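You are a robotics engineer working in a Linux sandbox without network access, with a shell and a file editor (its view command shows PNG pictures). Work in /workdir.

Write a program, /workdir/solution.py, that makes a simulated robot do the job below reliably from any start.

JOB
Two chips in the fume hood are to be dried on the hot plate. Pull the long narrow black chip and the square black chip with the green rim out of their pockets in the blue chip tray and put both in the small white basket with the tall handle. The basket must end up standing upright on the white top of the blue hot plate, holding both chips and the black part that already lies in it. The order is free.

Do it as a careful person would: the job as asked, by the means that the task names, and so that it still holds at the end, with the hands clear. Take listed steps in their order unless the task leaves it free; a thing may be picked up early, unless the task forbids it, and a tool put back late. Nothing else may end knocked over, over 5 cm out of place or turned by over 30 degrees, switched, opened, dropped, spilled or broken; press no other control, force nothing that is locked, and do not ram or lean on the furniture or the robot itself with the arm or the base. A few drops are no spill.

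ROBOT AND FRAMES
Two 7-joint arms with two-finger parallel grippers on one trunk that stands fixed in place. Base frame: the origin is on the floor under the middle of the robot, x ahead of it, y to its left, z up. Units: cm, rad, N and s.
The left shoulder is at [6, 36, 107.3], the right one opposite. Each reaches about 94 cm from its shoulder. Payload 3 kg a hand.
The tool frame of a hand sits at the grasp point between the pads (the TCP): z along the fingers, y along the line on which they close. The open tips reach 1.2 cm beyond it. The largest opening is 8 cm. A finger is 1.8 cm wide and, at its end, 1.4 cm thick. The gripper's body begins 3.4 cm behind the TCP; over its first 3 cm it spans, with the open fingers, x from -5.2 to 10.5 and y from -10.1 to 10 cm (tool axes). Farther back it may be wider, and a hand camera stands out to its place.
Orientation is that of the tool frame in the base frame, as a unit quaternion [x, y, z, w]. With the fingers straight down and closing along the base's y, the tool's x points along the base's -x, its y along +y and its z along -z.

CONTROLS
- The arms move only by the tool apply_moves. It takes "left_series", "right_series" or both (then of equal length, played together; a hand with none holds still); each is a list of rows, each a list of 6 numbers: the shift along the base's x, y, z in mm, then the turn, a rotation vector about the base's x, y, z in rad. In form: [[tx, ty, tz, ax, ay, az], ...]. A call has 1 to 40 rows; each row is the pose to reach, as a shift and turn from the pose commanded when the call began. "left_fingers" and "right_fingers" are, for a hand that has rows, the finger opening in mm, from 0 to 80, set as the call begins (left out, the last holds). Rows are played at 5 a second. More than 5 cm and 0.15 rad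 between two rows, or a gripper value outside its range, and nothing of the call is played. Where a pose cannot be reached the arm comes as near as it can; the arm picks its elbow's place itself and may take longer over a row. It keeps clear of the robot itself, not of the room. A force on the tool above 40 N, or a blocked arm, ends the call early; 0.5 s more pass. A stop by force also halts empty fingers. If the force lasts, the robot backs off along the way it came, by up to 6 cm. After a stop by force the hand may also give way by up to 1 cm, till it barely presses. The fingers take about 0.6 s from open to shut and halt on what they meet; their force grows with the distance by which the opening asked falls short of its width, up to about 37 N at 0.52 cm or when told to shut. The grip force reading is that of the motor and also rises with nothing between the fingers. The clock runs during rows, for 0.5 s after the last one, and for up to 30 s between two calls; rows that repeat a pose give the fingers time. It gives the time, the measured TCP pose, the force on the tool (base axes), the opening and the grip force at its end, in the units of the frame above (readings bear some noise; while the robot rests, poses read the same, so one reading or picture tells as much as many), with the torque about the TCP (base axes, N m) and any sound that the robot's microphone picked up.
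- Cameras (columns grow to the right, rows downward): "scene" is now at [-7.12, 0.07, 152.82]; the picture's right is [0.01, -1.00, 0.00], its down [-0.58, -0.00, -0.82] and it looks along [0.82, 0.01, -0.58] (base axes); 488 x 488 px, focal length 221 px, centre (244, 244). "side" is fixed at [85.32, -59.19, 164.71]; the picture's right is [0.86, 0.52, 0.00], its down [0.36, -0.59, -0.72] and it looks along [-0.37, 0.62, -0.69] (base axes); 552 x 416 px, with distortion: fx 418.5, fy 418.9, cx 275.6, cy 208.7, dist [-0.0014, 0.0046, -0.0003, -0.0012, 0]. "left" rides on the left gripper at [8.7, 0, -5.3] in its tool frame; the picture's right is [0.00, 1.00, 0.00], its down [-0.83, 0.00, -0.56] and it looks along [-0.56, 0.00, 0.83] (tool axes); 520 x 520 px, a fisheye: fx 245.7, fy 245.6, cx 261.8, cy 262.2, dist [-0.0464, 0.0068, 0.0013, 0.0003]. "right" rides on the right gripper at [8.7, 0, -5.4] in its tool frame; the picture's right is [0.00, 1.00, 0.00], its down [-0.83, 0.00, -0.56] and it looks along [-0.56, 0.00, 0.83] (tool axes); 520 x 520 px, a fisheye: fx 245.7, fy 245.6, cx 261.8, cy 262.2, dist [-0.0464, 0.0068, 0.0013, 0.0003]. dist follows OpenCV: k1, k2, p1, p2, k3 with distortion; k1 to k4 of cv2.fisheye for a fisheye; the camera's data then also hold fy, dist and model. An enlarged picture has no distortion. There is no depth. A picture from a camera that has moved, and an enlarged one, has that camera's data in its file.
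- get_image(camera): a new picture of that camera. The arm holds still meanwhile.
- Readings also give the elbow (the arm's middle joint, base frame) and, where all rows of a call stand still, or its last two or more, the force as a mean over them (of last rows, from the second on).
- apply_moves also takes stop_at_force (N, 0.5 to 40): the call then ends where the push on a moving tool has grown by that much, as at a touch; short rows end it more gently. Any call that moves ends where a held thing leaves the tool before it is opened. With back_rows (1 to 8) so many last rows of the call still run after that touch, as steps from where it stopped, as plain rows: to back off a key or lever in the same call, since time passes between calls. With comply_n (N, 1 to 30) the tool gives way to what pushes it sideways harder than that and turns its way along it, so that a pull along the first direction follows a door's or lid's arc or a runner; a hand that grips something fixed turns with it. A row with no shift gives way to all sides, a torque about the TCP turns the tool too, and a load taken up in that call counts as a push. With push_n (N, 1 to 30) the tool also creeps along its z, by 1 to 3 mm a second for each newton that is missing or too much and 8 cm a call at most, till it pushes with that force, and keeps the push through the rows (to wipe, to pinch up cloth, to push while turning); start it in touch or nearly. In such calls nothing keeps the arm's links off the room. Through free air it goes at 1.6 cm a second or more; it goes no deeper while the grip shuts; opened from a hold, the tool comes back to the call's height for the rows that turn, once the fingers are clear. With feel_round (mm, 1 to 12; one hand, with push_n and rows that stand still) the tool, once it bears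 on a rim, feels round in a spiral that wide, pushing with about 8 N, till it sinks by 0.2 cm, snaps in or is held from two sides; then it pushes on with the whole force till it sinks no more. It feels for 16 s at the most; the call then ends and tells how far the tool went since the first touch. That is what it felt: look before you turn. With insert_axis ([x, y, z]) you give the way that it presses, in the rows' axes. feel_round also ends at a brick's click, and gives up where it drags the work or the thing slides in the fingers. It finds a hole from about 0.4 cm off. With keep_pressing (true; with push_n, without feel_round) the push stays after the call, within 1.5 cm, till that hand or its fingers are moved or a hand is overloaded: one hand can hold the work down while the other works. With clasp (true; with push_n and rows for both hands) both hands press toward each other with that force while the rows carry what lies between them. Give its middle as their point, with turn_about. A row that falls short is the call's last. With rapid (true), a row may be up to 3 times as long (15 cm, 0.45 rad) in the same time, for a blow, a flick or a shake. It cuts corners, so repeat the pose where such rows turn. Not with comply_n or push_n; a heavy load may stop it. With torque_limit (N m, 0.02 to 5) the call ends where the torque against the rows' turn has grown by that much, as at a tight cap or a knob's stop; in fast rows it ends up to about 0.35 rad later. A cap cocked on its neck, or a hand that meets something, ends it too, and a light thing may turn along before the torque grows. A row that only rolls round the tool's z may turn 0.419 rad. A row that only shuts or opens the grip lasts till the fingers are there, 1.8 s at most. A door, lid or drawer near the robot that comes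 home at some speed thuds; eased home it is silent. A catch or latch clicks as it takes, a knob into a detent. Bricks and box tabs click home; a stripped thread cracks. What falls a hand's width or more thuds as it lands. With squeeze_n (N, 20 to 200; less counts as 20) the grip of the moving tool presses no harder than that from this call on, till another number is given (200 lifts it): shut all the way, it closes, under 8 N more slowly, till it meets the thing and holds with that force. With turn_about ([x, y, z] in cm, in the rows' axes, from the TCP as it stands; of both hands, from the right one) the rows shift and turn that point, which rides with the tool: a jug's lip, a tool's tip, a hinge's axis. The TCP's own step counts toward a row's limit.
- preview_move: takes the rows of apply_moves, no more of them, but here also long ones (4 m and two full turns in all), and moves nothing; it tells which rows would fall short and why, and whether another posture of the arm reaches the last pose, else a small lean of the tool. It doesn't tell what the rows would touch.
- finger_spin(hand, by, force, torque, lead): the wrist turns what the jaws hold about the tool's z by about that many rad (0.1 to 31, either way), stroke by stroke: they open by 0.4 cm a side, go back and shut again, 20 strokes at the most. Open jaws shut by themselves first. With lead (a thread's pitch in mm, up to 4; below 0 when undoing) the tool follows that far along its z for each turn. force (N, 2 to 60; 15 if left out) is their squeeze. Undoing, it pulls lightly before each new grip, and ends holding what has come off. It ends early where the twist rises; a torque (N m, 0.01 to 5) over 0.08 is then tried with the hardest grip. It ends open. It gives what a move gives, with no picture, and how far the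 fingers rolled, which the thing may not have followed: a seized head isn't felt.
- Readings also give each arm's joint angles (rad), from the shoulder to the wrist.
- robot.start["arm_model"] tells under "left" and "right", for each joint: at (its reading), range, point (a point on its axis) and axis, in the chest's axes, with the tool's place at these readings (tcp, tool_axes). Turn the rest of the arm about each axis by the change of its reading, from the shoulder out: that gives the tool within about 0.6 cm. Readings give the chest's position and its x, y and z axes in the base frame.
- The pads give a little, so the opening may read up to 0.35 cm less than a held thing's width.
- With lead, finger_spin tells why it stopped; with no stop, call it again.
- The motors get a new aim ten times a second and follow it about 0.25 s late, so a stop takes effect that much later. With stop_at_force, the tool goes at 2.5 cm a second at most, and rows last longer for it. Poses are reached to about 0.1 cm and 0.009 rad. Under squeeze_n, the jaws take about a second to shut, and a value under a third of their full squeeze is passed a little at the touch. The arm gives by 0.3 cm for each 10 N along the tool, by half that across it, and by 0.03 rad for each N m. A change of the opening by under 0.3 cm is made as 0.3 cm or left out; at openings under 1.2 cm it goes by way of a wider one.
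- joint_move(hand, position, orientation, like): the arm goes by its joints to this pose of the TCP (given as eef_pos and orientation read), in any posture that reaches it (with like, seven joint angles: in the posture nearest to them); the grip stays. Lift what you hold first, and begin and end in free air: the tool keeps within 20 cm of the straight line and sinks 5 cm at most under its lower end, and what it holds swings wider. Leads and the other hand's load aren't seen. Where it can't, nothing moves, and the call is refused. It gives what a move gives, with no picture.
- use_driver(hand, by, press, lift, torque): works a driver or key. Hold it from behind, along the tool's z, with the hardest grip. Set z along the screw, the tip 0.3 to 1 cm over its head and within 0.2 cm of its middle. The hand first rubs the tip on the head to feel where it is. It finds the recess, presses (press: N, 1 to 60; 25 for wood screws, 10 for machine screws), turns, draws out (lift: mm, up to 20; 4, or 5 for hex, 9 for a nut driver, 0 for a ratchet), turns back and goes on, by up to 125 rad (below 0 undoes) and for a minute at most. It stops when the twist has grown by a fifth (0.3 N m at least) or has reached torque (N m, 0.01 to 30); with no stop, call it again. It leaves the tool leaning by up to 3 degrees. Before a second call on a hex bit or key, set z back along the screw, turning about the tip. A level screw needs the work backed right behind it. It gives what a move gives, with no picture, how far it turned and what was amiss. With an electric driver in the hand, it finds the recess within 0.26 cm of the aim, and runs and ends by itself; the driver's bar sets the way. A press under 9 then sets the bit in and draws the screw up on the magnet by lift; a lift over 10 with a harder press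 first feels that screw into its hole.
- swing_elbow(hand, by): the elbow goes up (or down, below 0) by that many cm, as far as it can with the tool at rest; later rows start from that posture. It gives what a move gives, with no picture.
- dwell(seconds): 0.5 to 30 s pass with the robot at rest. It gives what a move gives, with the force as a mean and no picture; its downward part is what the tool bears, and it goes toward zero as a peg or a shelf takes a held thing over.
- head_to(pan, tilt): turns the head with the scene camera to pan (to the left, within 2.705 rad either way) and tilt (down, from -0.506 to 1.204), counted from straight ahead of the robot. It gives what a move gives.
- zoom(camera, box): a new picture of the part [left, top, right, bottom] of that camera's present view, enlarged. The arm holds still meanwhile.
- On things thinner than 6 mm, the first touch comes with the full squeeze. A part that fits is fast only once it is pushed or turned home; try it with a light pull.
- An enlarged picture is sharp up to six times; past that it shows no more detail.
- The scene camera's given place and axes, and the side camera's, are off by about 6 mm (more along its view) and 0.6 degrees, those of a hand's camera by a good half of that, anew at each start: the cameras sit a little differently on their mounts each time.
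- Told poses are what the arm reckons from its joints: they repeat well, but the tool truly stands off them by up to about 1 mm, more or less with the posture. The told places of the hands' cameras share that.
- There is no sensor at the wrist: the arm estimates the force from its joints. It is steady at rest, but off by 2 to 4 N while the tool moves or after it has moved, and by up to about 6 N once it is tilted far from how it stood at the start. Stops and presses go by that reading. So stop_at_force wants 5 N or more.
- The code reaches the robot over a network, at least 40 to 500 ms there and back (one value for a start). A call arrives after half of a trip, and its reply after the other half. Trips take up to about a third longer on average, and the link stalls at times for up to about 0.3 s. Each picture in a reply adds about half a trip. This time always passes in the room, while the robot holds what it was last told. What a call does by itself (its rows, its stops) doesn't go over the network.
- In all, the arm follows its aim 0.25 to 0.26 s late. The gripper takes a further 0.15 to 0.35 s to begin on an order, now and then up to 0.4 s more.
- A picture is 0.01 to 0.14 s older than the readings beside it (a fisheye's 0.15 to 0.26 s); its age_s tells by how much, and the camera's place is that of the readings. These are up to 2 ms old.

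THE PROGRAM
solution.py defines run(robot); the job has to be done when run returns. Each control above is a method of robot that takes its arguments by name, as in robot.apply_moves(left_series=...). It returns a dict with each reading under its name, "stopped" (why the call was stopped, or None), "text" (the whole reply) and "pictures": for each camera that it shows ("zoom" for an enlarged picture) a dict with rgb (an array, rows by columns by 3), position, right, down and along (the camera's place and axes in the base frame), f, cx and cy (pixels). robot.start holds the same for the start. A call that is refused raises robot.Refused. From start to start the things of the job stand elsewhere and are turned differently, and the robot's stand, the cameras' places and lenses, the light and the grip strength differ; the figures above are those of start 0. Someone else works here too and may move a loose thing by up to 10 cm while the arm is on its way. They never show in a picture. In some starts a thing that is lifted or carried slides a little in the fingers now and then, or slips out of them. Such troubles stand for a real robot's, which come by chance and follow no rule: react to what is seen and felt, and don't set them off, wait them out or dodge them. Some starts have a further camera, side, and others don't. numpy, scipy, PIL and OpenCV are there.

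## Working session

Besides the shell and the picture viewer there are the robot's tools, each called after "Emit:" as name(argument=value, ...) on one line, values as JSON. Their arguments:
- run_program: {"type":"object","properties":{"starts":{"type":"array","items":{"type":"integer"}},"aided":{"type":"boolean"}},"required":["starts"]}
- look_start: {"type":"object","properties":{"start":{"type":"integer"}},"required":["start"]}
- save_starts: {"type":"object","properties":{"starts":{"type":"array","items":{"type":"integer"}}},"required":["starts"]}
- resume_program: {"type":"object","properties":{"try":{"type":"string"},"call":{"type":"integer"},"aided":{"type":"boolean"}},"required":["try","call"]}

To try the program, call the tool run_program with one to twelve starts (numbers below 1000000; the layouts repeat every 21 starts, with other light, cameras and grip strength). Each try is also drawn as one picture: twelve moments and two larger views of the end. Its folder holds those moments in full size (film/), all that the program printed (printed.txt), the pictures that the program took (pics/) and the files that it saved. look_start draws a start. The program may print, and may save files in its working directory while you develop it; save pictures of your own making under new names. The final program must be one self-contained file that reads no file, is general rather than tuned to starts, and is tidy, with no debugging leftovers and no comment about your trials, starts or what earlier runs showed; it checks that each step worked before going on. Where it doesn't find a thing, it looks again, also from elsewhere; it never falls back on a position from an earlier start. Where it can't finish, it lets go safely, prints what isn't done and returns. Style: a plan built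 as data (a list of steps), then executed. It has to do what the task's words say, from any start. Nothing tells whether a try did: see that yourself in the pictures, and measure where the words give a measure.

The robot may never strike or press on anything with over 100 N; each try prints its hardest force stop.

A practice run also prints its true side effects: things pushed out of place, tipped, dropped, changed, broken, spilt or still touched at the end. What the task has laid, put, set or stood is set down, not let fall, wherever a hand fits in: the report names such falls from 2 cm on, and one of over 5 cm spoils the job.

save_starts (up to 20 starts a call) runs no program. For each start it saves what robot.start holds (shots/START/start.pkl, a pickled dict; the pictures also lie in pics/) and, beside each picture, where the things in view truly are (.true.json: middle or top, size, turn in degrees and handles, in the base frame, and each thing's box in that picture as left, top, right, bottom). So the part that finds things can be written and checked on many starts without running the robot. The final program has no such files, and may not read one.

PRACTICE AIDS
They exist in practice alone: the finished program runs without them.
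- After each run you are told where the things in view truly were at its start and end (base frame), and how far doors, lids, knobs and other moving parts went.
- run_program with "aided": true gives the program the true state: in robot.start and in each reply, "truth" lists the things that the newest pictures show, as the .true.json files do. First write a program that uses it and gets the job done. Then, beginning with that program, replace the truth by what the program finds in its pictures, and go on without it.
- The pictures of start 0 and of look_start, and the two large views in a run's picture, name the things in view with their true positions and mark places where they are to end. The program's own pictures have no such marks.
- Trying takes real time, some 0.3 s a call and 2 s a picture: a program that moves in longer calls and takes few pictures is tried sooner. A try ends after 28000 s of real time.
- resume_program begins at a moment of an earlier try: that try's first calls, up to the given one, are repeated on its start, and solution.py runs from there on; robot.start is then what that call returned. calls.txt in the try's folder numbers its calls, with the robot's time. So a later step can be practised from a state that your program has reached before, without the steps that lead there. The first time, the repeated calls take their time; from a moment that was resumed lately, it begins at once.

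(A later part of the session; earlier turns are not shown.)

```bash
cd /workdir; cat src/d_vision.py src/e_scene.py
```

```text
# ---------------------------------------------------------------- pictures

def ramp(values, zero, one):
    return np.clip((values - zero) / (one - zero), 0, 1)


def blur(image, sigma):
    return cv2.GaussianBlur(image, (0, 0), sigma)


def grid(low, high, step, z):
    """Points (rows along x, columns along y, 3) of a level rectangle."""
    x, y = np.meshgrid(np.arange(low[0], high[0], step), np.arange(low[1], high[1], step), indexing="ij")
    return np.stack([x, y, np.full_like(x, z)], -1)


class View:
    """A picture that is read at points in space, in colours relative to the bench's."""

    def __init__(self, picture, shift=(0, 0, 0), twist=(0, 0, 0)):
        self.picture = picture
        self.position = np.array(picture["position"], float) + shift
        self.axes = Rotation.from_rotvec(twist).apply([picture["right"], picture["down"], picture["along"]])
        self.rgb = np.array(picture["rgb"], np.float32)
        if picture.get("model") == "fisheye":
            rows, columns = np.indices(self.rgb.shape[:2])
            self.rgb[np.hypot(columns - picture["cx"], rows - picture["cy"]) > 0.47 * len(rows)] = np.nan
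        self.features = {}

    def project(self, points):
        camera = self.picture
        local = (np.asarray(points, float) - self.position) @ self.axes.T
        depth = np.maximum(local[..., 2], 1e-3)
        if camera.get("model") == "fisheye":
            radius = np.maximum(np.hypot(local[..., 0], local[..., 1]), 1e-6)
            angle = np.arctan2(radius, depth)
            scale = angle * np.polyval([*camera["dist"][::-1], 1], angle ** 2) / radius
        else:
            scale = 1 / depth
        focal = np.array([camera["f"], camera.get("fy", camera["f"])])
        return local[..., :2] * scale[..., None] * focal + [camera["cx"], camera["cy"]]

    def sample(self, image, points):
        """The image's values at points (n, m, 3); NaN where it shows nothing of them."""
        pixels = np.clip(self.project(points), -9, 9999).astype(np.float32)
        return cv2.remap(image, pixels, None, cv2.INTER_LINEAR, borderValue=(np.nan,) * 4)

    def read(self, feature, points):
        return self.sample(self.features[feature], points)

    def hide(self, points, border=2):
        """Blanks the convex thing with these corners."""
        hull = cv2.convexHull(np.clip(self.project(points), -9999, 9999).astype(np.int32))
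        mask = cv2.fillConvexPoly(np.zeros(self.rgb.shape[:2], np.uint8), hull, 1)
        mask = cv2.polylines(mask, [hull], True, 1, 2 * border + 1) > 0
        for image in (self.rgb, *self.features.values()):
            image[mask] = np.nan

    def bench_colour(self, low, high):
        """The colour of the yellowest bright share of what shows in this part of the bench."""
        colours = self.sample(self.rgb, grid(low, high, 0.5, BENCH_Z)).reshape(-1, 3)
        colours = colours[np.nan_to_num(colours[:, 1]) > 70]
        if len(colours) < 200:
            raise Setback("the picture shows too little of the bench")
        tint = colours[:, 2] / (colours[:, 0] + colours[:, 1])
        return np.median(colours[tint < np.percentile(tint, 20) * 1.12], 0)

    def balance(self, bench_colour):
        """Works out the features by which things are told from the bench."""
        red, green, blue = np.moveaxis(np.log((self.rgb + 8) / (bench_colour + 8)), 2, 0)
        bluish = blur(blue - (red + green) / 2, 0.7)
        self.features = {
            "bluish": bluish,
            "edgy": np.sqrt(blur((blur(red, 0.8) - blur(red, 2.0)) ** 2, 2.0)),
            "blue": ramp(bluish, 0.45, 0.8),
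            "light": ramp(blue, -0.3, 0.6),
            "dark": ramp(np.maximum(red, blue), -0.4, -1.0),
            "green": ramp(blur(green - np.maximum(red, blue), 0.7), 0.0, 0.25),
            "white": ramp(bluish, 0.08, 0.17) * ramp(bluish, 0.7, 0.5) * ramp(red, -0.7, -0.4),
        }
        return self


# ---------------------------------------------------------------- finding things

def outline(length, width, z):
    """Points round a level rectangle."""
    spacing = (length + width) / 24
    xs = np.linspace(-length / 2, length / 2, round(length / spacing) + 1)
    ys = np.linspace(-width / 2, width / 2, round(width / spacing) + 1)
    return np.array([(x, y, z) for x in xs for y in ys if x in (xs[0], xs[-1]) or y in (ys[0], ys[-1])])


def outlines(length, width, z, offsets):
    return np.concatenate([outline(length + 2 * offset, width + 2 * offset, z) for offset in offsets])


@dataclass
class Shape:
    """How a thing looks: each part adds the weighted mean of a feature at its points."""
    parts: list
    period: float
    step: float
    certain: float

    def score(self, view, stands):
        total = np.zeros(len(stands))
        for feature, weight, points in self.parts:
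            values = view.read(feature, placed(stands, points))
            seen = np.isfinite(values)
            total += weight * np.nansum(values, 1) / np.maximum(seen.sum(1), 1)
            total -= np.maximum(0.7 - seen.mean(1), 0) * 3
        return total

    def refine(self, view, stand):
        moves = np.array(list(itertools.product((-1, 0, 1), (-1, 0, 1), (0,), (-1, 0, 1))))
        for size in (1, 1, 1, 0.5, 0.5, 0.25, 0.25, 0.12):
            stands = stand + moves * size * [self.step, self.step, 0, 3]
            scores = self.score(view, stands)
            stand = stands[scores.argmax()]
        return scores.max(), stand

    def search(self, view, low, high, z, count=3):
        """The best (score, stand) on the level z within a rectangle, best first."""
        reach = max(np.linalg.norm(points[:, :2], axis=1).max() for _, _, points in self.parts)
        pad = int(reach / self.step) + 1
        floor = grid(np.subtract(low[:2], pad * self.step), np.add(high[:2], pad * self.step), self.step, z)
        yaws = np.arange(0, self.period, 7.5)
        maps = np.zeros((len(yaws), *floor.shape[:2]), np.float32)
        for feature, level in {(feature, points[0, 2]) for feature, _, points in self.parts}:
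            plane = view.read(feature, floor + level * UP)
            plane = blur(np.nan_to_num(plane), 0.8)
            for total, yaw in zip(maps, yaws):
                kernel = np.zeros((2 * pad + 1, 2 * pad + 1), np.float32)
                for _, weight, points in (p for p in self.parts if (p[0], p[2][0, 2]) == (feature, level)):
                    cells = np.round(points @ yawed(-yaw) / self.step).astype(int) + pad
                    np.add.at(kernel, (cells[:, 0], cells[:, 1]), weight / len(points))
                total += cv2.filter2D(plane, -1, kernel)
        floor, maps = floor[pad:-pad, pad:-pad], maps[:, pad:-pad, pad:-pad]
        best, found = maps.max(0), []
        for _ in range(count):
            i, j = np.unravel_index(best.argmax(), best.shape)
            found.append(self.refine(view, np.array([*floor[i, j], yaws[maps[:, i, j].argmax()]])))
            best[np.linalg.norm(floor - floor[i, j], axis=2) < reach] = -9
        return sorted(found, key=lambda entry: -entry[0])


SHAPES = {
    PLATE: Shape([("white", 1, outlines(17.6, 17.6, 0, (-0.5, -1.2, -2.5))),
                  ("white", -1, outlines(17.6, 17.6, 0, (0.5, 1.2, 2.0)))], 90, 0.4, 0.45),
    BASKET: Shape([("light", 1, outline(6.6, 6.6, 3.8)),
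                   ("light", -1, outlines(6.6, 6.6, 3.8, (-0.45, 0.45))),
                   ("white", 0.2, outline(6.6, 6.6, 3.8)),
                   ("dark", 0.2, outlines(2.4, 2.4, 2.0, (0, -0.6)))], 90, 0.2, 0.45),
    TRAY: Shape([("blue", 1, outlines(11, 16, 0.5, (-0.4, -1.2, -3.0))),
                 ("blue", -1, outlines(11, 16, 0.5, (0.5, 1.2)))], 180, 0.4, 0.45),
    SQUARE: Shape([("dark", 1, outlines(3.5, 3.5, 0.25, (-0.15, -0.4, -0.9))),
                   ("dark", -1, outlines(3.5, 3.5, 0.25, (0.15, 0.4))),
                   ("dark", -0.6, outline(5.5, 5.5, 0.25)),
                   ("green", 0.5, outline(3.2, 3.2, 0.25))], 90, 0.15, 0.75),
    LONG: Shape([("dark", 1, outlines(3.7, 1.4, 0.6, (-0.1, -0.3, -0.5))),
                 ("dark", -0.7, outlines(3.7, 1.4, 0.6, (0.2, 0.45, 0.7))),
                 ("dark", -0.7, outline(6.0, 4.0, 0.6)),
                 ("dark", -0.4, corners((-2.4, -0.3, 0.6), (2.4, 0.3, 0.6)))], 180, 0.15, 0.5),
}


def handle_side(view, stand):
    """The basket's stand with its yaw at the side over which the handle shows."""
    stands = stand + np.outer([0, 90, 180, 270], [0, 0, 0, 1])
    stick = placed(stands, [(TAB[0], 0, z) for z in np.arange(5.0, 15.1, 0.5)])
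    across = np.cross(stick - view.position, UP)
    across *= np.where(stick[..., 2:] - stand[2] > 12.2, 1.7, 0.8) / np.linalg.norm(across, axis=2, keepdims=True)
    contrast = 0
    for feature, weight in (("bluish", 2), ("light", 1)):
        middle, left, right = (view.read(feature, stick + side * across) for side in (0, 1, -1))
        ridge = np.maximum(np.minimum(middle - left, middle - right), np.minimum(left - middle, right - middle) / 2)
        contrast = contrast + weight * np.nan_to_num(np.clip(ridge, 0, 0.2)).mean(1)
    stands[:, 3] = wrap(stands[:, 3])
    return stands[contrast.argmax()]


# ---------------------------------------------------------------- what stands where

BODIES = {      # boxes (low, high) round each thing's stand
    BASKET: [((-3.5, -3.5, 0), (3.5, 3.5, RIM_HEIGHT)), ((2.8, -1.2, 0), (3.7, 1.2, 15.5))],
    PLATE: [((-14, -10, BENCH_Z - PLATE_Z), (10, 10, 0))],
    TRAY: [((-5.5, -8, 0), (5.5, 8, 0.7))],
    SQUARE: [((-1.75, -1.75, 0), (1.75, 1.75, 0.4))],
    LONG: [((-1.85, -0.7, 0), (1.85, 0.7, 1.0))],
}


@dataclass
class Scene:
    """The bench's corners, the things that were found, and whatever else stands there."""
    near: np.ndarray
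    far: np.ndarray
    stands: dict = field(default_factory=dict)
    clutter: Clutter = None

    @property
    def loose_chips(self):
        return [name for name in (SQUARE, LONG) if name in self.stands]

    def with_stand(self, name, stand):
        return replace(self, stands={**self.stands, name: np.asarray(stand, float)})

    def without(self, name):
        return replace(self, stands={other: stand for other, stand in self.stands.items() if other != name})

    def boxes(self, names, least=0.3, ample=2.5):
        return [Box(*box, least, ample, self.stands[name])
                for name in names if name in self.stands for box in BODIES[name]]

    def covers(self, name, point, grow=0.0):
        """Whether the point lies above or below the thing."""
        return any(box.distance(np.array([*point[:2], box.stand[2]])) <= grow for box in self.boxes([name]))

    def standing(self):
        """The tall things on the bench, but for the basket."""
        return self.boxes([PLATE]) + [self.clutter]

    def lying(self):
        return self.boxes([TRAY, SQUARE, LONG], 0, 0.6)

    def room(self, side):
        """The hood with what stands in it, the robot's trunk and its other, resting arm."""
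        front, right, left, big = self.near[0], self.near[1], self.far[1], 500
        other = sorted((-26 * side, -big * side))
        return self.standing() + [
            Box((front - 4.5, -big, SASH_Z), (front + 6.5, big, big)),
            Box((front - 6, -big, 0), (big, big, BENCH_Z), -0.3, 0.1),
            Box((front - 7, left, 0), (big, big, big), 0, 2),
            Box((front - 7, -big, 0), (big, right, big), 0, 2),
            Box((-22, -11, 0), (2, 11, 165), 0, 2),
            Box((-40, other[0], 0), (30, other[1], 150), 0, 2)]


def hide_thing(view, name, stand, grow=0.0, border=1):
    for low, high in BODIES[name]:
        view.hide(placed(stand, corners(np.subtract(low, grow), np.add(high, grow))), border)


def bench_corners(view):
    """The near right and far left corners of the largest even, bench-coloured stretch."""
    floor = grid((20, -110), (135, 90), 0.5, BENCH_Z)
    bluish = blur(np.nan_to_num(view.read("bluish", floor), nan=1), 1.0)
    plain = ndimage.binary_opening((bluish < 0.14) & (np.hypot(*np.gradient(bluish)) < 0.012), iterations=2)
    labels, count = ndimage.label(plain)
    if count == 0:
        raise Setback("the bench is not to be seen")
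    points = floor[labels == np.bincount(labels[plain]).argmax()][:, :2]
    return np.percentile(points, 0.3, axis=0) - 1.5, np.percentile(points, 99.7, axis=0) + 1.5


def find_clutter(view, scene):
    """All else on the bench that shows edges and is no stain."""
    for name, stand in scene.stands.items():
        hide_thing(view, name, stand, 0.5, 5)
    step = 0.4
    floor = grid(scene.near + 5, scene.far - 6, step, BENCH_Z)
    stains = ndimage.binary_dilation(view.read("bluish", floor) < -0.07, iterations=2)
    edges = ndimage.binary_opening((view.read("edgy", floor) > 0.016) & ~stains, iterations=3)
    labels, count = ndimage.label(ndimage.binary_closing(edges, np.ones((3, 3)), 3))
    large = (np.bincount(labels.ravel()) * step ** 2 > 25) & (np.arange(count + 1) > 0)
    return Clutter(ndimage.binary_opening(large[labels], iterations=5), floor[0, 0], step)
```

```bash
cd /workdir; cat src/f_plan.py src/g_eyes.py
```

```text
# ---------------------------------------------------------------- choosing how to move

LAY_TILT = 40.0


@dataclass
class ChipGrip:
    """How a chip is held.  It is taken off centre, so that it juts out downwards when
    the hand is tilted and reaches deeper into the basket than the fingers do."""
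    width: float
    thickness: float
    jutting: float
    opening: float
    lay_height: float
    headings: tuple


GRIPS = {SQUARE: ChipGrip(3.5, 0.4, 1.15, 4.6, 3.3, (0, 90, 180, 270)),
         LONG: ChipGrip(1.4, 0.8, 0.6, 3.0, 3.9, (0, 180))}


@dataclass
class Route:
    """A choice that works: the hand, the posture to begin in, the poses, and how good it is."""
    hand: str
    joints: np.ndarray
    choice: tuple
    path: np.ndarray
    margin: float


def pick_path(name, chip, heading):
    """Look, hover, finger tips level with the chip's underside, lifted."""
    grip = make_pose(chip, heading, 0, (GRIPS[name].jutting, 0, TIP))
    return [shifted(grip, up=9, ahead=4), shifted(grip, up=2), grip, shifted(grip, up=5)]


def lay_path(name, basket, heading):
    """Look, hover, chip inside the basket, hover, look."""
    grip = GRIPS[name]
    inside = make_pose(basket[:3] + grip.lay_height * UP, heading, LAY_TILT, (grip.jutting, 0, TIP))
    look = shifted(make_pose(basket, heading, 25), up=15, ahead=-4)
    return [look, shifted(inside, up=4), inside, shifted(inside, up=4), look]


def load_path(name, chip, basket, grip_turn, lay_turn, over):
    """The chip's whole trip; over tells whether it passes above the basket's handle."""
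    picking = pick_path(name, chip, wrap(chip[3] + grip_turn))
    laying = lay_path(name, basket, wrap(basket[3] + lay_turn))
    level = basket[2] + (19.5 if over else 12)
    return [*picking, at_height(picking[-1], level), at_height(laying[0], max(level, laying[0][2])), *laying]


def carry_path(basket, goal, side, tilt, heading_turn):
    """Look, near, grip, lifted, on the way, raised, above the goal, set down, off, clear."""
    grip = make_pose(placed(basket, [TAB])[0], wrap(basket[3] + side), tilt)
    end = make_pose(placed(goal, [TAB])[0], grip[3] + heading_turn, tilt)
    low, high = grip[2] + 2.5, max(grip[2], end[2]) + 2.5
    length = max(apart(basket, goal), 1)
    rising = np.clip(1 - 26 / length, 0, 1) if goal[2] > basket[2] + 1 else 1
    between = grip + rising * (end - grip)
    clear = 4.5 + tilt / 14
    return [shifted(grip, up=clear, ahead=-3), shifted(grip, back=3.5), grip, at_height(grip, low),
            at_height(between, low), at_height(between, high), at_height(end, high), end,
            shifted(end, back=3.5), shifted(end, up=clear, ahead=-3)]


class Planner:
    """Tries choices on the arm models and gives the best that keeps clear of everything."""

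    def __init__(self, models):
        self.models = models

    def best(self, scene, choices, paths, legs, costs, limits=1.0):
        """legs[i] lists what leg i must miss besides the room."""
        paths, found, top = np.array(paths), None, -np.inf
        for hand, model in self.models.items():
            room = scene.room(model.side)
            joints, margins = model.enter(paths, [room + extra for extra in legs])
            margins = np.minimum(margins, limits)
            values = np.where(margins > 0, margins - costs, -np.inf)
            values -= 0.002 * np.linalg.norm(paths[:, 0, :3] - model.shoulder, axis=1)
            i = values.argmax()
            if values[i] > top:
                found, top = Route(hand, joints[i], choices[i], paths[i], margins[i]), values[i]
        return found

    @staticmethod
    def load_legs(scene):
        basket, lying = scene.boxes([BASKET]), scene.lying()
        return [basket] * 6 + [lying] * 4

    def load(self, scene, name):
        """The best route for a chip into the basket, or None."""
        chip, basket = scene.stands[name], scene.stands[BASKET]
        choices = list(itertools.product(GRIPS[name].headings, (0, -20, 20, -40, 40), (False, True)))
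        paths = np.array([load_path(name, chip, basket, *choice) for choice in choices])
        costs = np.array([(lay / 60) ** 2 + 0.1 * over for _, lay, over in choices])
        costs += np.abs(paths[:, 2, 3] - paths[:, 8, 3]) / 1000
        limits = np.ones(len(paths))
        if name == SQUARE and LONG in scene.stands:
            tips = [(x, y, 0.5) for x in (-0.9, 0.9) for y in (-3.7, -2.8, -1.8, 1.8, 2.8, 3.7)]
            tips = paths[:, 2, None, :3] + tips @ tool_axes(paths[:, 2]).transpose(0, 2, 1)
            gaps = scene.boxes([LONG])[0].distance(tips).min(1)
            limits = np.minimum(limits, gaps / 0.6)
        return self.best(scene, choices, paths, self.load_legs(scene), costs, limits)

    def carry(self, scene, goals, goal_costs):
        """The best route for the basket to one of these stands, or None."""
        basket = scene.stands[BASKET]
        choices, costs = [], []
        for (goal, cost), side, tilt in itertools.product(zip(goals, goal_costs), (0, 90, 180, 270), (0, 20, 35, 50)):
            heading = wrap(basket[3] + side)
            swing = wrap(goal[3] + side) - heading
            choices.append((goal, side, tilt, swing))
            costs.append(cost + abs(swing) / 900 + abs(tilt - 20) / 300)
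        paths = np.array([carry_path(basket, *choice) for choice in choices])
        part = np.linspace(0, 1, 16)[:, None]
        tabs = np.concatenate([paths[:, i, None] + part * (paths[:, i + 1] - paths[:, i])[:, None] for i in (3, 5)], 1)
        middles = tabs[..., :3] - yawed(basket[3] + tabs[..., 3] - paths[:, 2, None, 3]) @ TAB
        from_plate = np.where(middles[..., 2] > PLATE_Z + 1, 9, scene.boxes([PLATE])[0].distance(middles) - 5)
        from_clutter = scene.clutter.distance(middles)
        from_clutter -= np.minimum(from_clutter[:, :1] - 1.5, 5)
        limits = np.minimum(from_plate, from_clutter).min(1) / 1.5
        return self.best(scene, choices, paths, [scene.lying()] * 9, np.array(costs), limits)

    def inspect(self, scene, point):
        """The best route to a pose from which a hand's camera looks down on a point."""
        choices = list(itertools.product((0, -40, 40), (0, 20, 40), (0, 7, 14)))
        poses = [make_pose([*point[:2], max(point[2], BENCH_Z) + 22], heading, tilt, (9, 0, -5))
                 for heading, tilt, _ in choices]
        paths = [[shifted(pose, ahead=-short)] * 2 for pose, (_, _, short) in zip(poses, choices)]
        costs = np.array([short / 25 + tilt / 300 + abs(heading) / 400 for heading, tilt, short in choices])
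        return self.best(scene, choices, paths, [scene.boxes([BASKET], 2, 5)], costs)

    def deliver(self, scene):
        """The best route for the basket onto the hot plate, or None."""
        plate, basket = scene.stands[PLATE], scene.stands[BASKET]
        goals = [np.array([*plate[:3], basket[3] + swing]) for swing in range(-90, 91, 30)]
        route = self.carry(scene, goals, np.zeros(len(goals)))
        if route is None or route.margin < 0.3:
            nearer = [goal - [2, 0, 0, 0] for goal in goals]
            route = self.carry(scene, goals + nearer, np.repeat([0, 0.1], len(goals)))
        return route

    def readiness(self, scene):
        """The margin with which the rest of the job can be done from where the basket stands."""
        margin = 1.0
        for name in scene.loose_chips:
            route = self.load(scene, name)
            if route is None and name == SQUARE and LONG in scene.stands:
                route = self.load(scene.without(LONG), name)
            if route is None:
                return 0.0
            margin = min(margin, route.margin)
        route = self.deliver(scene)
        return min(margin, max(route.margin if route else 0, 0.1 if scene.loose_chips else 0))

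    @staticmethod
    def free_spots(scene, count):
        """Places for the basket on the bare bench, the handiest first."""
        spots = grid(scene.near + 9, np.minimum(scene.far - 9, (88, np.inf)), 2, BENCH_Z).reshape(-1, 3)
        spots = spots[np.min([box.distance(spots) for box in scene.standing()], 0) > 13]
        spots = spots[np.min([box.distance(spots) for box in scene.lying()] + [spots[:, 2]], 0) > 7.5]
        wanted = [scene.stands[name][:3] for name in scene.loose_chips + [PLATE]]
        effort = np.mean([np.linalg.norm(spots - point, axis=1) for point in wanted], 0) + 0.5 * spots[:, 0]
        chosen = []
        for spot in spots[effort.argsort()]:
            if len(chosen) < count and all(apart(spot, other) > 7 for other in chosen):
                chosen.append(spot)
        return chosen

    def restand(self, scene, least):
        """A route that stands the basket readier than least, else one that turns it
        some way towards that; None if there is neither."""
        found, fallback = None, None
        for spot in self.free_spots(scene, 6):
            shoulders = [model.shoulder for model in self.models.values()]
            away = spot - min(shoulders, key=lambda shoulder: apart(shoulder, spot))
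            facing = np.degrees(np.arctan2(away[1], away[0])) / 2
            for turns in ((0, -20, 20), (-40, 40), (-60, 60), (-90, 90, -120, 120, 150, -150)):
                goals = [np.array([*spot, facing + off]) for off in turns]
                route = self.carry(scene, goals, np.abs(turns) / 200)
                if route is None:
                    continue
                worth = route.margin - abs(wrap(route.choice[0][3] - facing)) / 60
                if fallback is None or worth > fallback[0]:
                    fallback = worth, route
                margin = min(route.margin, self.readiness(scene.with_stand(BASKET, route.choice[0])))
                if margin > least:
                    found, least = route, margin
                if margin > 0.5:
                    return found
                if route.margin > 0.5:
                    break
        return found or (fallback[1] if fallback and least <= 0 else None)


# ---------------------------------------------------------------- the cameras

def find(view, name, low, high, z):
    """The stand of the thing within a rectangle on the level z, or None."""
    score, stand = SHAPES[name].search(view, low, high, z, 2)[0]
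    if score < SHAPES[name].certain:
        return None
    return handle_side(view, stand) if name == BASKET else stand


class HeadCamera:
    """Surveys the bench.  Its mounting error is worked out from things whose places a
    hand's camera has measured too."""

    def __init__(self, link):
        self.link = link
        link.call("head_to", pan=0.0, tilt=0.65)
        self.whole = View(link.call("get_image", camera="scene")["pictures"]["scene"])
        self.shift, self.twist, self.pairs = np.zeros(3), np.zeros(3), []

    def enlarge(self, low, high):
        pixels = self.whole.project(corners(low, high))
        box = np.clip([*pixels.min(0), *pixels.max(0)], 0, len(self.whole.rgb)).astype(int).tolist()
        return View(self.link.call("zoom", camera="scene", box=box)["pictures"]["zoom"], self.shift, self.twist)

    def align(self, pairs):
        """Fits the camera's shift and twist to pairs of points (as it saw them, as they are)."""
        rows, misses = [np.diag([1 / 0.7] * 3 + [1 / 0.011] * 3)], [np.zeros(6)]
        for seen, true in pairs:
            ray = seen - self.whole.position
            across = (np.eye(3) - np.outer(ray, ray) / (ray @ ray)) / 0.25
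            rows.append(across @ np.hstack([np.eye(3), -np.cross(np.eye(3), ray)]))
            misses.append(across @ (true - seen))
        self.shift, self.twist = np.split(np.linalg.lstsq(np.vstack(rows), np.hstack(misses), rcond=None)[0], 2)

    def confirm(self, name, hints, scene, colour):
        """Enlarges the likeliest places in turn, till one of them shows the thing."""
        for score, hint in sorted(hints, key=lambda entry: -entry[0]):
            if score < 0.2 or scene.covers(BASKET, hint):
                continue
            close = self.enlarge(hint[:3] - [8, 8, 0], hint[:3] + [8, 8, 16 * (name == BASKET)]).balance(colour)
            for other in {BASKET, SQUARE} & set(scene.stands):
                hide_thing(close, other, scene.stands[other], 0.1)
            stand = find(close, name, hint[:2] - 3, hint[:2] + 3, hint[2])
            if stand is not None:
                return stand
        return None

    def survey(self):
        wide = self.enlarge((40, -62, BENCH_Z), (105, 55, BENCH_Z))
        colour = wide.bench_colour((55, -40), (100, 30))
        scene = Scene(*bench_corners(wide.balance(colour)))
        low, high = scene.near + 2, np.minimum(scene.far - 2, (105, np.inf))
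        plate = find(wide, PLATE, low, high, PLATE_Z)
        if plate is None:
            raise Setback("the hot plate is not to be seen")
        scene.stands[PLATE] = plate = np.array([*plate[:3], wrap(plate[3], 90)])
        on_plate = {name: SHAPES[name].search(wide, plate[:2] - 8, plate[:2] + 8, PLATE_Z, 1)
                    for name in (BASKET, SQUARE, LONG)}
        hide_thing(wide, PLATE, plate, 1.0)
        tray = find(wide, TRAY, low, high, BENCH_Z)
        if tray is not None:
            scene.stands[TRAY] = tray
        for name, level in ((BASKET, BENCH_Z), (SQUARE, POCKET_Z), (LONG, POCKET_Z)):
            stand = self.confirm(name, on_plate[name] + SHAPES[name].search(wide, low, high, level), scene, colour)
            if stand is not None:
                scene.stands[name] = stand
                hide_thing(wide, name, stand, 0.8 if name == BASKET else 0.0, 0)
        scene.clutter = find_clutter(wide, scene)
        return scene


class HandCamera:
    """Measures things from close by.  Its mounting error is worked out from where it
    sees the pads of the open fingers."""

    def __init__(self, arm):
        self.arm = arm
        self.shift = np.zeros(3)

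    def picture(self):
        return self.arm.link.call("get_image", camera=self.arm.hand)["pictures"][self.arm.hand]

    def calibrate(self):
        self.picture()

    def look(self, around):
        """A view without the hand in it, balanced on the bench round a point."""
        view = View(self.picture(), self.arm.axes @ self.shift)
        half = self.arm.opening / 2
        parts = [((-2.1, -12, -4.5), (2.1, 12, -3.4))]
        for side in (-1, 1):
            parts += [((-0.9, side * (half - 0.2), -1), (0.9, side * (half + 1.5), TIP)),
                      ((-1.1, side * half, -3.4), (1.1, side * (half + 2.7), -1))]
        if 0.5 < 2 * half < 3.7 and self.arm.read("grasp_force") > 8:
            parts.append(((-1.3, -half, 0.5), (3.3, half, 1.9)))
        for low, high in parts:
            view.hide(self.arm.pose[:3] + corners(low, high) @ self.arm.axes.T)
        return view.balance(view.bench_colour(np.subtract(around[:2], (12, 30)), np.add(around[:2], 30)))

    def measure(self, name, stand, scene, reach=12.0):
        """The stand of a thing that is expected at stand, or None."""
        view = self.look(stand)
        if name in (SQUARE, LONG):
            for other in {BASKET, SQUARE} & set(scene.stands) - {name}:
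                hide_thing(view, other, scene.stands[other], 0.1)
        for span in (min(reach, 3.0), reach):
            found = find(view, name, stand[:2] - span, stand[:2] + span, stand[2])
            if found is not None:
                return found
        return None
```

```bash
cd /workdir; cat src/h_job.py dev/harness.py build.py tools.py
```

```text
# ---------------------------------------------------------------- the job

class Job:
    """The robot at work: what it knows, and the things it can do."""

    def __init__(self, robot):
        self.link = Link(robot)
        self.arms = {hand: Arm(self.link, hand) for hand in HANDS}
        self.cameras = {hand: HandCamera(arm) for hand, arm in self.arms.items()}
        self.planner = Planner({hand: arm.model for hand, arm in self.arms.items()})
        self.head, self.scene = None, None
        self.aligned = False
        self.laid = set()

    # -- looking

    def survey(self):
        """Takes both arms out of the way and finds everything anew."""
        for arm in self.arms.values():
            self.rest(arm)
        if self.head is None:
            self.head = HeadCamera(self.link)
            for camera in self.cameras.values():
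                camera.calibrate()
        self.scene = self.head.survey()
        if BASKET not in self.scene.stands:
            raise Setback("the basket is not to be seen")

    def align_head(self):
        pairs = []
        for name, height in ((SQUARE, 0.25), (BASKET, RIM_HEIGHT)):
            seen = self.scene.stands.get(name)
            route = None if seen is None else self.planner.inspect(self.scene, seen)
            if route is not None:
                self.begin(route)
                true = self.cameras[route.hand].measure(name, seen, self.scene, 7)
                if true is not None:
                    pairs.append((seen[:3] + height * UP, true[:3] + height * UP))
        if not pairs:
            raise Setback("the hand's camera does not see what the head's saw")
        self.head.align(pairs)
        self.aligned = True

    def remeasure(self, hand, name, expected, tolerance=2.5):
        """The thing's exact stand, which must be about the expected one."""
        found = self.cameras[hand].measure(name, expected, self.scene)
        if found is None:
            raise Setback(f"the {hand} hand's camera does not find the {name}")
        found[3] = expected[3] + wrap(found[3] - expected[3], 360 if name == BASKET else SHAPES[name].period)
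        if apart(found, expected) > tolerance or abs(found[3] - expected[3]) > 20:
            raise Setback(f"the {name} is not where it was")
        return found

    # -- getting about

    def obstacles(self, arm):
        return self.scene.room(arm.model.side) + self.scene.lying() + self.scene.boxes([BASKET], 0.5, 6)

    def rest(self, arm):
        if arm.resting:
            return
        if self.scene is None:
            arm.back_out()
        else:
            arm.travel(arm.rest_joints, arm.rest_pose, self.obstacles(arm))

    def begin(self, route):
        """Brings the route's hand to its first pose, with the other one at rest."""
        arm = self.arms[route.hand]
        for other in self.arms.values():
            if other is not arm:
                self.rest(other)
        arm.travel(route.joints, route.path[0], self.obstacles(arm))
        return arm

    # -- the chips

    def take_chip(self, arm, name, heading):
        """Pinches the chip with the finger tips resting beside it, and lifts it."""
        grip, expected = GRIPS[name], self.scene.stands[name]
        arm.set_fingers(grip.opening)
        chip = self.remeasure(arm.hand, name, expected)
        _, hover, low, lifted = pick_path(name, chip, heading + chip[3] - expected[3])
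        arm.move(hover)
        arm.move(shifted(low, up=0.55), 0.5, stop_at_force=8)
        if not arm.touch_down(1.3, 0.08):
            raise Setback(f"the fingers feel nothing beside the {name}")
        arm.set_fingers(0, squeeze_n=20)
        place = arm.pose
        self.check_hold(arm, name, grip.width)
        arm.move(shifted(place, up=1.2), 0.3)
        arm.move(lifted, 1.2)
        self.check_hold(arm, name, grip.width)
        return place

    def lay_chip(self, arm, name, heading):
        """Lowers the chip into the basket as far as the fingers fit, and lets go."""
        grip, expected = GRIPS[name], self.scene.stands[BASKET]
        basket = self.remeasure(arm.hand, BASKET, expected)
        _, hover, inside, _, clear = lay_path(name, basket, heading + basket[3] - expected[3])
        arm.move(hover, 1.5)
        self.check_hold(arm, name, grip.width)
        arm.move(shifted(inside, up=1.2), 0.6, stop_at_force=7)
        arm.touch_down(1.2, -0.05)
        self.check_hold(arm, name, grip.width)
        arm.set_fingers(grip.width + 0.5)
        self.laid.add(name)
        arm.move(hover, 0.8)
        arm.move(clear)
        self.cameras[arm.hand].picture()

    @staticmethod
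    def check_hold(arm, name, width):
        if not width - 0.4 < arm.opening < width + 0.3:
            raise Setback(f"the fingers do not hold the {name}")

    def load(self, name):
        route = self.planner.load(self.scene, name) if name in self.scene.stands else None
        if route is None and name == SQUARE and LONG in self.scene.stands:
            name, route = LONG, self.planner.load(self.scene, LONG)
        if route is None:
            raise Setback(f"there is no way to bring the {name} to the basket")
        self.laid.discard(name)
        arm = self.begin(route)
        try:
            self.take_chip(arm, name, route.path[0, 3])
            for pose in route.path[4:7]:
                arm.move(pose, 2.0)
            self.lay_chip(arm, name, route.path[6, 3])
        except Setback:
            arm.set_fingers(GRIPS[name].width + 0.5)
            arm.glide(shifted(arm.pose, up=5), 1.5)
            raise

    # -- the basket

    def carry(self, route):
        """Takes the basket by its handle and sets it down at the route's goal."""
        goal, side, tilt, swing = route.choice
        expected = self.scene.stands[BASKET]
        arm = self.begin(route)
        width = 2.4 if side % 180 == 0 else 0.9
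        arm.set_fingers(width + 3.5)
        basket = self.remeasure(arm.hand, BASKET, expected)
        path = np.array(carry_path(basket, goal, side, tilt, swing - basket[3] + expected[3]))
        path[:, 3] += 360 * np.round((route.path[0, 3] - path[0, 3]) / 360)
        near, grip, lifted, between, raised, above, end, off, clear = path[1:]
        arm.move(near, 1.5)
        arm.move(grip, 1.0)
        arm.set_fingers(0, squeeze_n=200)
        self.check_hold(arm, BASKET, width)
        arm.move(lifted, 0.6)
        self.cameras[arm.hand].picture()
        for pose in (between, raised, above):
            arm.move(pose, 1.8)
        self.cameras[arm.hand].picture()
        arm.glide(shifted(end, up=0.5), 0.5, stop_at_force=6)
        arm.touch_down(1.5, 0.0)
        arm.set_fingers(width + 3.5)
        self.scene = self.scene.with_stand(BASKET, goal)
        arm.move(off, 1.2)
        arm.move(clear)
        self.cameras[arm.hand].picture()

    def basket_ready(self):
        if not self.scene.loose_chips:
            return self.basket_on_plate() or self.planner.readiness(self.scene) > 0
        return self.planner.readiness(self.scene) > 0.3

    def restand_basket(self):
        route = self.planner.restand(self.scene, self.planner.readiness(self.scene))
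        if route is None:
            raise Setback("there is no better place for the basket")
        self.carry(route)

    def deliver_basket(self):
        route = self.planner.deliver(self.scene)
        if route is None:
            raise Setback("there is no way to bring the basket to the hot plate")
        self.carry(route)

    def basket_on_plate(self):
        basket, plate = self.scene.stands[BASKET], self.scene.stands[PLATE]
        return basket[2] == PLATE_Z and np.abs(basket[:2] - plate[:2]).max() < 4.5

    def chip_inside(self, name):
        return name in self.laid and name not in self.scene.stands


@dataclass
class Step:
    title: str
    is_done: Callable[[Job], bool]
    act: Callable[[Job], None]


PLAN = [
    Step("check the head's camera against a hand's", lambda job: job.aligned, Job.align_head),
    Step("stand the basket within easy reach", Job.basket_ready, Job.restand_basket),
    Step("lay the square chip in the basket", lambda job: job.chip_inside(SQUARE), lambda job: job.load(SQUARE)),
    Step("lay the long chip in the basket", lambda job: job.chip_inside(LONG), lambda job: job.load(LONG)),
    Step("stand the basket on the hot plate", Job.basket_on_plate, Job.deliver_basket),
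]


def run(robot):
    """Looks, carries out the first step of the plan that is not done, and looks again."""
    job = Job(robot)
    for _ in range(10):
        try:
            job.survey()
            step = next((step for step in PLAN if not step.is_done(job)), None)
            if step is None:
                print("Done: the basket stands on the hot plate with both chips in it.")
                return
            print("Step:", step.title)
            step.act(job)
        except Setback as setback:
            print("Setback:", setback)


# ================= practice-only harness
import json as _json, pickle as _pickle, time as _time
USE_TRUTH = @TRUTH@
_N = {BASKET: 'dipping basket', SQUARE: 'ball grid chip', LONG: 'long chip', PLATE: 'blue hot plate top'}
_T, _LOG, _CNT, _LAST = {}, [], [0], {}
_out = open('dev.log', 'w')
np.set_printoptions(precision=2, suppress=True, linewidth=200)
def _say(*a): print(*a, file=_out, flush=True)
_print = print
def print(*a, **k):
    _print(*a, **k)
    if 'file' not in k: _say('##', *a)
_call = Link.call
def _note(reply):
    for t in reply.get('truth') or []:
        old = _T.get(t['name']); _T[t['name']] = t
        if t['name'] in ('dipping basket', 'ball grid chip', 'long chip', 'chip tray', 'power module') and (old is None or old['centre'] != t['centre'] or old['yaw'] != t['yaw']):
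            _say('      truth', t['name'], t['centre'], t['yaw'], 'tilt', t['tilt'])
def _wrapped(self, control, **a):
    if not _CNT[0]: _note(self.robot.start)
    _CNT[0] += 1
    r = _call(self, control, **a); _note(r)
    hand = a.get('hand') or next((h for h in HANDS if h + '_series' in a), None)
    if hand:
        _say('  %d %s %s t=%.1f' % (_CNT[0], control[:5], hand[0], r['time']), r[hand + '_eef_pos'], 'F', r[hand + '_wrist_force'], 'w', r[hand + '_gripper_width'], 'g', r[hand + '_grasp_force'],
             {k: v for k, v in a.items() if k in ('stop_at_force', hand + '_fingers')} or '', r['stopped'] or '', [l for l in r['text'].split('\n') if 'sound' in l or 'short' in l or 'heard' in l] or '')
    if r.get('pictures'):
        _LOG.append(dict(n=_CNT[0], control=control, args=a, seen=[t['name'] for t in r.get('truth') or []], truth=dict(_T), reading={k: v for k, v in self.reading.items() if k not in ('pictures', 'truth', 'text', 'arm_model')}))
        _pickle.dump(_LOG, open('log.pkl', 'wb'))
    return r
Link.call = _wrapped
def _true_stand(name, z):
    t = _T.get(_N[name])
    if t is None: return None
    c = np.array([*t.get('centre', t.get('top'))[:2], z, t['yaw']], float)
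    if name == BASKET: c[:3] -= yawed(c[3]) @ [0.1, 0, 0]
    return c
_measure = HandCamera.measure
def _m(self, name, stand, scene, *a, **k):
    found = _measure(self, name, stand, scene, *a, **k); true = _true_stand(name, stand[2])
    _LOG[-1].update(measure=name, expected=stand, found=found); _pickle.dump(_LOG, open('log.pkl', 'wb'))
    err = None if found is None or true is None else np.array([*(found - true)[:2], wrap(found[3] - true[3], 360 if name == BASKET else SHAPES[name].period)])
    _say('    measure', self.arm.hand, name, 'found', found, 'ERR', err)
    return true if USE_TRUTH and true is not None else found
HandCamera.measure = _m
_survey = HeadCamera.survey
def _s(self):
    sc = _survey(self)
    _say('    survey', {n[:4]: (v[[0, 1, 2, 3]].round(1).tolist(), None if n not in _N or _true_stand(n, 0) is None else (v - _true_stand(n, 0))[:2].round(1).tolist()) for n, v in sc.stands.items()})
    return sc
HeadCamera.survey = _s
_begin = Job.begin
def _b(self, route):
    _say('    route', route.hand, route.choice, 'margin %.2f' % route.margin, route.joints, 'cpu %.0f' % _time.process_time())
    return _begin(self, route)
Job.begin = _b
import sys,glob
s=''.join(open(f).read() for f in sorted(glob.glob('/workdir/src/*.py')))
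if len(sys.argv)>1: s+=open('/workdir/dev/harness.py').read().replace('@TRUTH@',str(sys.argv[1]=='truth'))
open('/workdir/solution.py','w').write(s); compile(s,'solution.py','exec'); print(len(s.split('\n')),'lines')
import pickle,json,glob,numpy as np
def truth(s):
    T={}
    for f in glob.glob(f'/workdir/shots/{s}/pics/*.true.json'):
        for t in json.load(open(f))['things']: T[t['name']]=t
    return T
def start(s): return pickle.load(open(f'/workdir/shots/{s}/start.pkl','rb'))
from PIL import Image
import cv2
def load(path):
    path=path.replace('.png','').replace('.json','')
    c=json.load(open(path+'.json'))
    c={k:(np.array(v) if isinstance(v,list) else v) for k,v in c.items()}
    c['rgb']=np.array(Image.open(path+'.png').convert('RGB')); return c
def ray(c,u):
    u=np.atleast_2d(np.array(u,float))
    x=(u[:,0]-c['cx'])/c['f']; y=(u[:,1]-c['cy'])/c.get('fy',c['f'])
    if c.get('model')=='fisheye':
        td=np.hypot(x,y); t=td.copy(); k=c['dist']
        for _ in range(8): t=td/(1+k[0]*t**2+k[1]*t**4+k[2]*t**6+k[3]*t**8)
        s=np.sin(t)/np.maximum(td,1e-9); v=np.stack([x*s,y*s,np.cos(t)],1)
    else: v=np.stack([x,y,np.ones_like(x)],1)
    d=v@np.array([c['right'],c['down'],c['along']]); return d/np.linalg.norm(d,axis=1)[:,None]
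def onz(c,u,z):
    d=ray(c,u); return c['position']+d*((z-c['position'][2])/d[:,2])[:,None]
def tri(obs):
    A=np.zeros((3,3));b=np.zeros(3)
    for c,u in obs:
        d=ray(c,u)[0]; M=np.eye(3)-np.outer(d,d); A+=M;b+=M@c['position']
    return np.linalg.solve(A,b)
```

```bash
cd /workdir; sed -n 150,330p runs/010_start42/dev.log | grep -v joint | cut -c1-170; ls runs/010_start42/pics | head -80; ls runs; ls dev
```

```text
      truth chip tray [59.6, -5.8, 87.8] -91.0 tilt 0
  129 apply r t=212.9 [57.74, -9.98, 89.53] F [-0.2, 0.5, 0.9] w 0.1 g 0.0 {'right_fingers': 0.0} stopped in row 3 (right hand): the held thing left the tool; the command
  130 apply r t=214.7 [57.75, -9.98, 89.53] F [0.2, 0.8, -0.6] w 3.99 g 0.1 {'right_fingers': 40.0}  
  131 apply r t=216.4 [57.72, -9.91, 94.5] F [0.0, 0.1, -1.2] w 3.99 g 0.0   
## Setback: the fingers do not hold the square chip
    survey {'hot ': ([69.1, 22.4, 97.0, -0.4], [-0.9, 0.4]), 'tray': ([60.0, -5.8, 87.5, 0.0], None), 'bask': ([65.3, -30.4, 87.5, -18.4], [-0.3, 0.1]), 'squa': ([56.6, -
## Step: lay the square chip in the basket
    route right (0, -20, False) margin 1.00 [ 1.03  0.34 -0.66  1.94  0.26  0.94  0.26] cpu 31
  143 apply r t=237.8 [61.73, -11.2, 98.08] F [0.4, 0.2, -0.2] w 4.59 g 0.0 {'right_fingers': 46.0}  
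    measure right square chip found [ 55.94 -10.95  87.9   -1.14] ERR [-0.26  0.05 -0.14]
  145 apply r t=240.1 [57.36, -11.03, 91.11] F [0.6, -0.2, -0.3] w 4.59 g 0.0   
  146 apply r t=241.6 [57.36, -11.01, 89.64] F [0.5, 0.8, 0.6] w 4.59 g 0.0 {'stop_at_force': 8}  
  147 apply r t=243.0 [57.37, -11.01, 89.52] F [0.3, 0.6, 0.3] w 4.59 g 0.1   
  148 apply r t=244.4 [57.38, -10.98, 89.42] F [-0.5, -0.5, 3.7] w 4.59 g 0.3   
      truth chip tray [59.7, -5.8, 87.8] -91.0 tilt 0
  149 apply r t=245.3 [57.38, -10.98, 89.42] F [-0.4, -0.5, 3.1] w 4.59 g 0.3   
      truth long chip [62.4, -6.4, 88.3] -15.0 tilt 0
      truth chip tray [59.6, -5.2, 87.8] -91.0 tilt 0
  150 apply r t=248.1 [57.33, -10.98, 89.42] F [-0.7, -1.5, 3.1] w 3.4 g 18.4 {'right_fingers': 0.0}  
  151 apply r t=249.2 [57.34, -11.0, 89.87] F [1.1, 0.2, -0.9] w 2.77 g 0.1  stopped in row 3 (right hand): the held thing left the tool; the commanded pose is now the me
  152 apply r t=250.9 [57.35, -10.99, 89.85] F [1.1, 0.3, -0.7] w 3.96 g 0.0 {'right_fingers': 40.0}  
  153 apply r t=252.7 [57.38, -11.0, 94.85] F [0.0, 0.8, -0.8] w 3.96 g 0.0   
## Setback: the right hand did not get through: stopped in row 3 (right hand): the held thing left the tool; the commanded pose is now the measured one
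    survey {'hot ': ([69.0, 22.4, 97.0, -0.4], [-1.0, 0.4]), 'tray': ([60.0, -5.2, 87.5, 0.0], None), 'bask': ([65.2, -30.4, 87.5, -17.6], [-0.3, 0.1]), 'squa': ([56.5, -
## Step: lay the square chip in the basket
    route right (0, -20, False) margin 1.00 [ 1.03  0.34 -0.66  1.94  0.26  0.95  0.25] cpu 36
  165 apply r t=274.9 [61.65, -11.06, 98.11] F [-0.9, -0.5, -0.6] w 4.55 g 0.1 {'right_fingers': 46.0}  
    measure right square chip found [ 55.92 -10.91  87.9   -0.36] ERR [-0.28  0.09  0.64]
  167 apply r t=277.9 [57.37, -11.07, 91.09] F [-0.1, 0.3, 0.2] w 4.55 g 0.2   
  168 apply r t=279.7 [57.4, -11.0, 89.67] F [0.8, 0.1, 0.3] w 4.55 g 0.1 {'stop_at_force': 8}  
  169 apply r t=281.1 [57.4, -11.02, 89.45] F [1.2, 0.4, 0.0] w 4.55 g 0.0   
  170 apply r t=282.4 [57.41, -11.0, 89.41] F [-0.1, -0.8, 3.9] w 4.55 g 0.1   
  171 apply r t=283.4 [57.42, -11.0, 89.42] F [0.3, -0.3, 2.8] w 4.55 g 0.2   
      truth long chip [62.4, -6.7, 88.3] -14.0 tilt 0
      truth ball grid chip [56.3, -11.6, 88.1] -90.0 tilt 0
      truth chip tray [59.6, -5.8, 87.8] -90.0 tilt 0
  172 apply r t=285.2 [57.39, -10.94, 89.53] F [0.7, 0.3, -0.7] w 1.06 g 0.0 {'right_fingers': 0.0} stopped in row 2 (right hand): the held thing left the tool; the comma
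      truth ball grid chip [56.3, -11.3, 88.1] -90.0 tilt 0
  173 apply r t=287.0 [57.38, -10.96, 89.52] F [0.8, 0.0, -0.9] w 3.99 g 0.0 {'right_fingers': 40.0}  
  174 apply r t=288.8 [57.4, -10.95, 94.5] F [1.0, -0.6, -0.8] w 3.99 g 0.0   
## Setback: the fingers do not hold the square chip
    survey {'hot ': ([69.0, 22.5, 97.0, 0.0], [-1.0, 0.5]), 'tray': ([60.0, -5.8, 87.5, 0.4], None), 'bask': ([65.2, -30.4, 87.5, -18.0], [-0.3, 0.1]), 'squa': ([56.7, -1
## Step: lay the square chip in the basket
    route right (0, -20, False) margin 1.00 [ 1.03  0.34 -0.66  1.94  0.26  0.95  0.24] cpu 41
  186 apply r t=310.5 [61.75, -11.44, 98.12] F [0.4, -1.0, -1.0] w 4.59 g 0.2 {'right_fingers': 46.0}  
    measure right square chip found [ 56.07 -11.25  87.9   -0.36] ERR [-0.23  0.05 -0.36]
  188 apply r t=313.5 [57.51, -11.32, 91.12] F [-0.2, 0.1, -0.3] w 4.59 g 0.1   
  189 apply r t=315.0 [57.47, -11.27, 89.61] F [0.6, 1.0, -0.1] w 4.59 g 0.0 {'stop_at_force': 8}  
  190 apply r t=316.4 [57.46, -11.27, 89.44] F [0.3, 1.2, 1.6] w 4.59 g 0.0   
  191 apply r t=317.8 [57.47, -11.27, 89.44] F [-0.6, 0.8, 4.7] w 4.59 g 0.5   
  192 apply r t=318.8 [57.47, -11.27, 89.44] F [0.3, 0.9, 3.1] w 4.59 g 0.3   
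      truth long chip [62.5, -6.3, 88.3] -14.0 tilt 0
      truth ball grid chip [56.4, -11.2, 88.1] -90.0 tilt 0
      truth chip tray [59.6, -5.4, 87.8] -90.0 tilt 0
  193 apply r t=321.5 [57.49, -11.26, 89.44] F [0.1, 1.0, 3.0] w 3.4 g 18.4 {'right_fingers': 0.0}  
  194 apply r t=322.5 [57.44, -11.22, 89.88] F [-0.6, 0.3, -0.1] w 2.77 g 0.1  stopped in row 3 (right hand): the held thing left the tool; the commanded pose is now the 
  195 apply r t=324.3 [57.44, -11.23, 89.84] F [0.1, 0.0, -0.3] w 3.96 g 0.0 {'right_fingers': 40.0}  
  196 apply r t=326.1 [57.47, -11.25, 94.89] F [0.6, -0.3, -0.4] w 3.96 g 0.3   
## Setback: the right hand did not get through: stopped in row 3 (right hand): the held thing left the tool; the commanded pose is now the measured one
    survey {'hot ': ([69.1, 22.4, 97.0, -0.4], [-0.9, 0.4]), 'tray': ([60.0, -5.4, 87.5, 0.4], None), 'bask': ([65.3, -30.4, 87.5, -18.4], [-0.3, 0.1]), 'squa': ([56.7, -
## Step: lay the square chip in the basket
    route right (0, -20, False) margin 1.00 [ 1.02  0.35 -0.66  1.93  0.26  0.95  0.24] cpu 46
  208 apply r t=347.5 [61.83, -11.4, 98.1] F [-0.1, -0.9, -0.5] w 4.55 g 0.0 {'right_fingers': 46.0}  
    measure right square chip found [ 56.14 -11.17  87.9    0.39] ERR [-0.26  0.03  0.39]
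  210 apply r t=350.5 [57.64, -11.21, 91.15] F [1.0, 0.0, 0.5] w 4.55 g 0.0   
  211 apply r t=352.3 [57.57, -11.13, 89.56] F [-0.2, 0.8, -0.1] w 4.55 g 0.2 {'stop_at_force': 8}  
  212 apply r t=353.6 [57.57, -11.09, 89.45] F [-0.6, 0.1, 0.2] w 4.55 g 0.0   
      truth chip tray [59.7, -5.4, 87.8] -90.0 tilt 0
  213 apply r t=355.0 [57.59, -11.08, 89.43] F [-1.4, -0.4, 5.3] w 4.55 g 0.1   
  214 apply r t=356.0 [57.59, -11.08, 89.43] F [-0.8, -0.3, 3.7] w 4.55 g 0.0   
      truth long chip [62.4, -6.5, 88.3] -14.0 tilt 0
      truth ball grid chip [56.4, -11.0, 88.1] -90.0 tilt 0
      truth chip tray [59.6, -5.6, 87.8] -90.0 tilt 0
  215 apply r t=359.6 [57.57, -11.11, 89.52] F [-0.4, 0.7, 3.1] w 0.0 g 10.4 {'right_fingers': 0.0}  
      truth long chip [62.4, -6.6, 88.3] -14.0 tilt 0
      truth ball grid chip [56.4, -11.6, 88.1] -90.0 tilt 0
      truth chip tray [59.6, -5.7, 87.8] -90.0 tilt 0
  216 apply r t=361.6 [57.56, -11.08, 89.52] F [-0.8, 1.9, 2.8] w 3.99 g 0.1 {'right_fingers': 40.0}  
  217 apply r t=363.3 [57.56, -11.13, 94.38] F [0.2, 0.9, -0.6] w 3.99 g 0.0   
## Setback: the fingers do not hold the square chip
000_left.json
000_left.png
000_right.json
000_right.png
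000_scene.json
000_scene.png
000_side.json
000_side.png
007_scene.json
007_scene.png
008_left.json
008_left.png
009_right.json
009_right.png
010_zoom.json
010_zoom.png
011_zoom.json
011_zoom.png
012_zoom.json
012_zoom.png
013_zoom.json
013_zoom.png
020_right.json
020_right.png
025_right.json
025_right.png
031_zoom.json
031_zoom.png
032_zoom.json
032_zoom.png
033_zoom.json
033_zoom.png
035_zoom.json
035_zoom.png
043_right.json
043_right.png
059_zoom.json
059_zoom.png
060_zoom.json
060_zoom.png
062_zoom.json
062_zoom.png
063_zoom.json
063_zoom.png
071_right.json
071_right.png
087_zoom.json
087_zoom.png
088_zoom.json
088_zoom.png
089_zoom.json
089_zoom.png
091_zoom.json
091_zoom.png
098_right.json
098_right.png
114_zoom.json
114_zoom.png
115_zoom.json
115_zoom.png
116_zoom.json
116_zoom.png
117_zoom.json
117_zoom.png
125_right.json
125_right.png
140_zoom.json
140_zoom.png
141_zoom.json
141_zoom.png
142_zoom.json
142_zoom.png
144_zoom.json
144_zoom.png
151_right.json
151_right.png
164_zoom.json
164_zoom.png
165_zoom.json
165_zoom.png
003_start0
004_start13
005_start13
006_start6
007_start7
008_start10
008_start16
008_start2
009_start21
009_start22
009_start23
009_start24
009_start25
009_start26
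009_start27
009_start28
009_start29
009_start30
009_start31
010_start42
collect1.py
harness.py
t1.py
t2.py
t3.py
t4.py
t5.py
```

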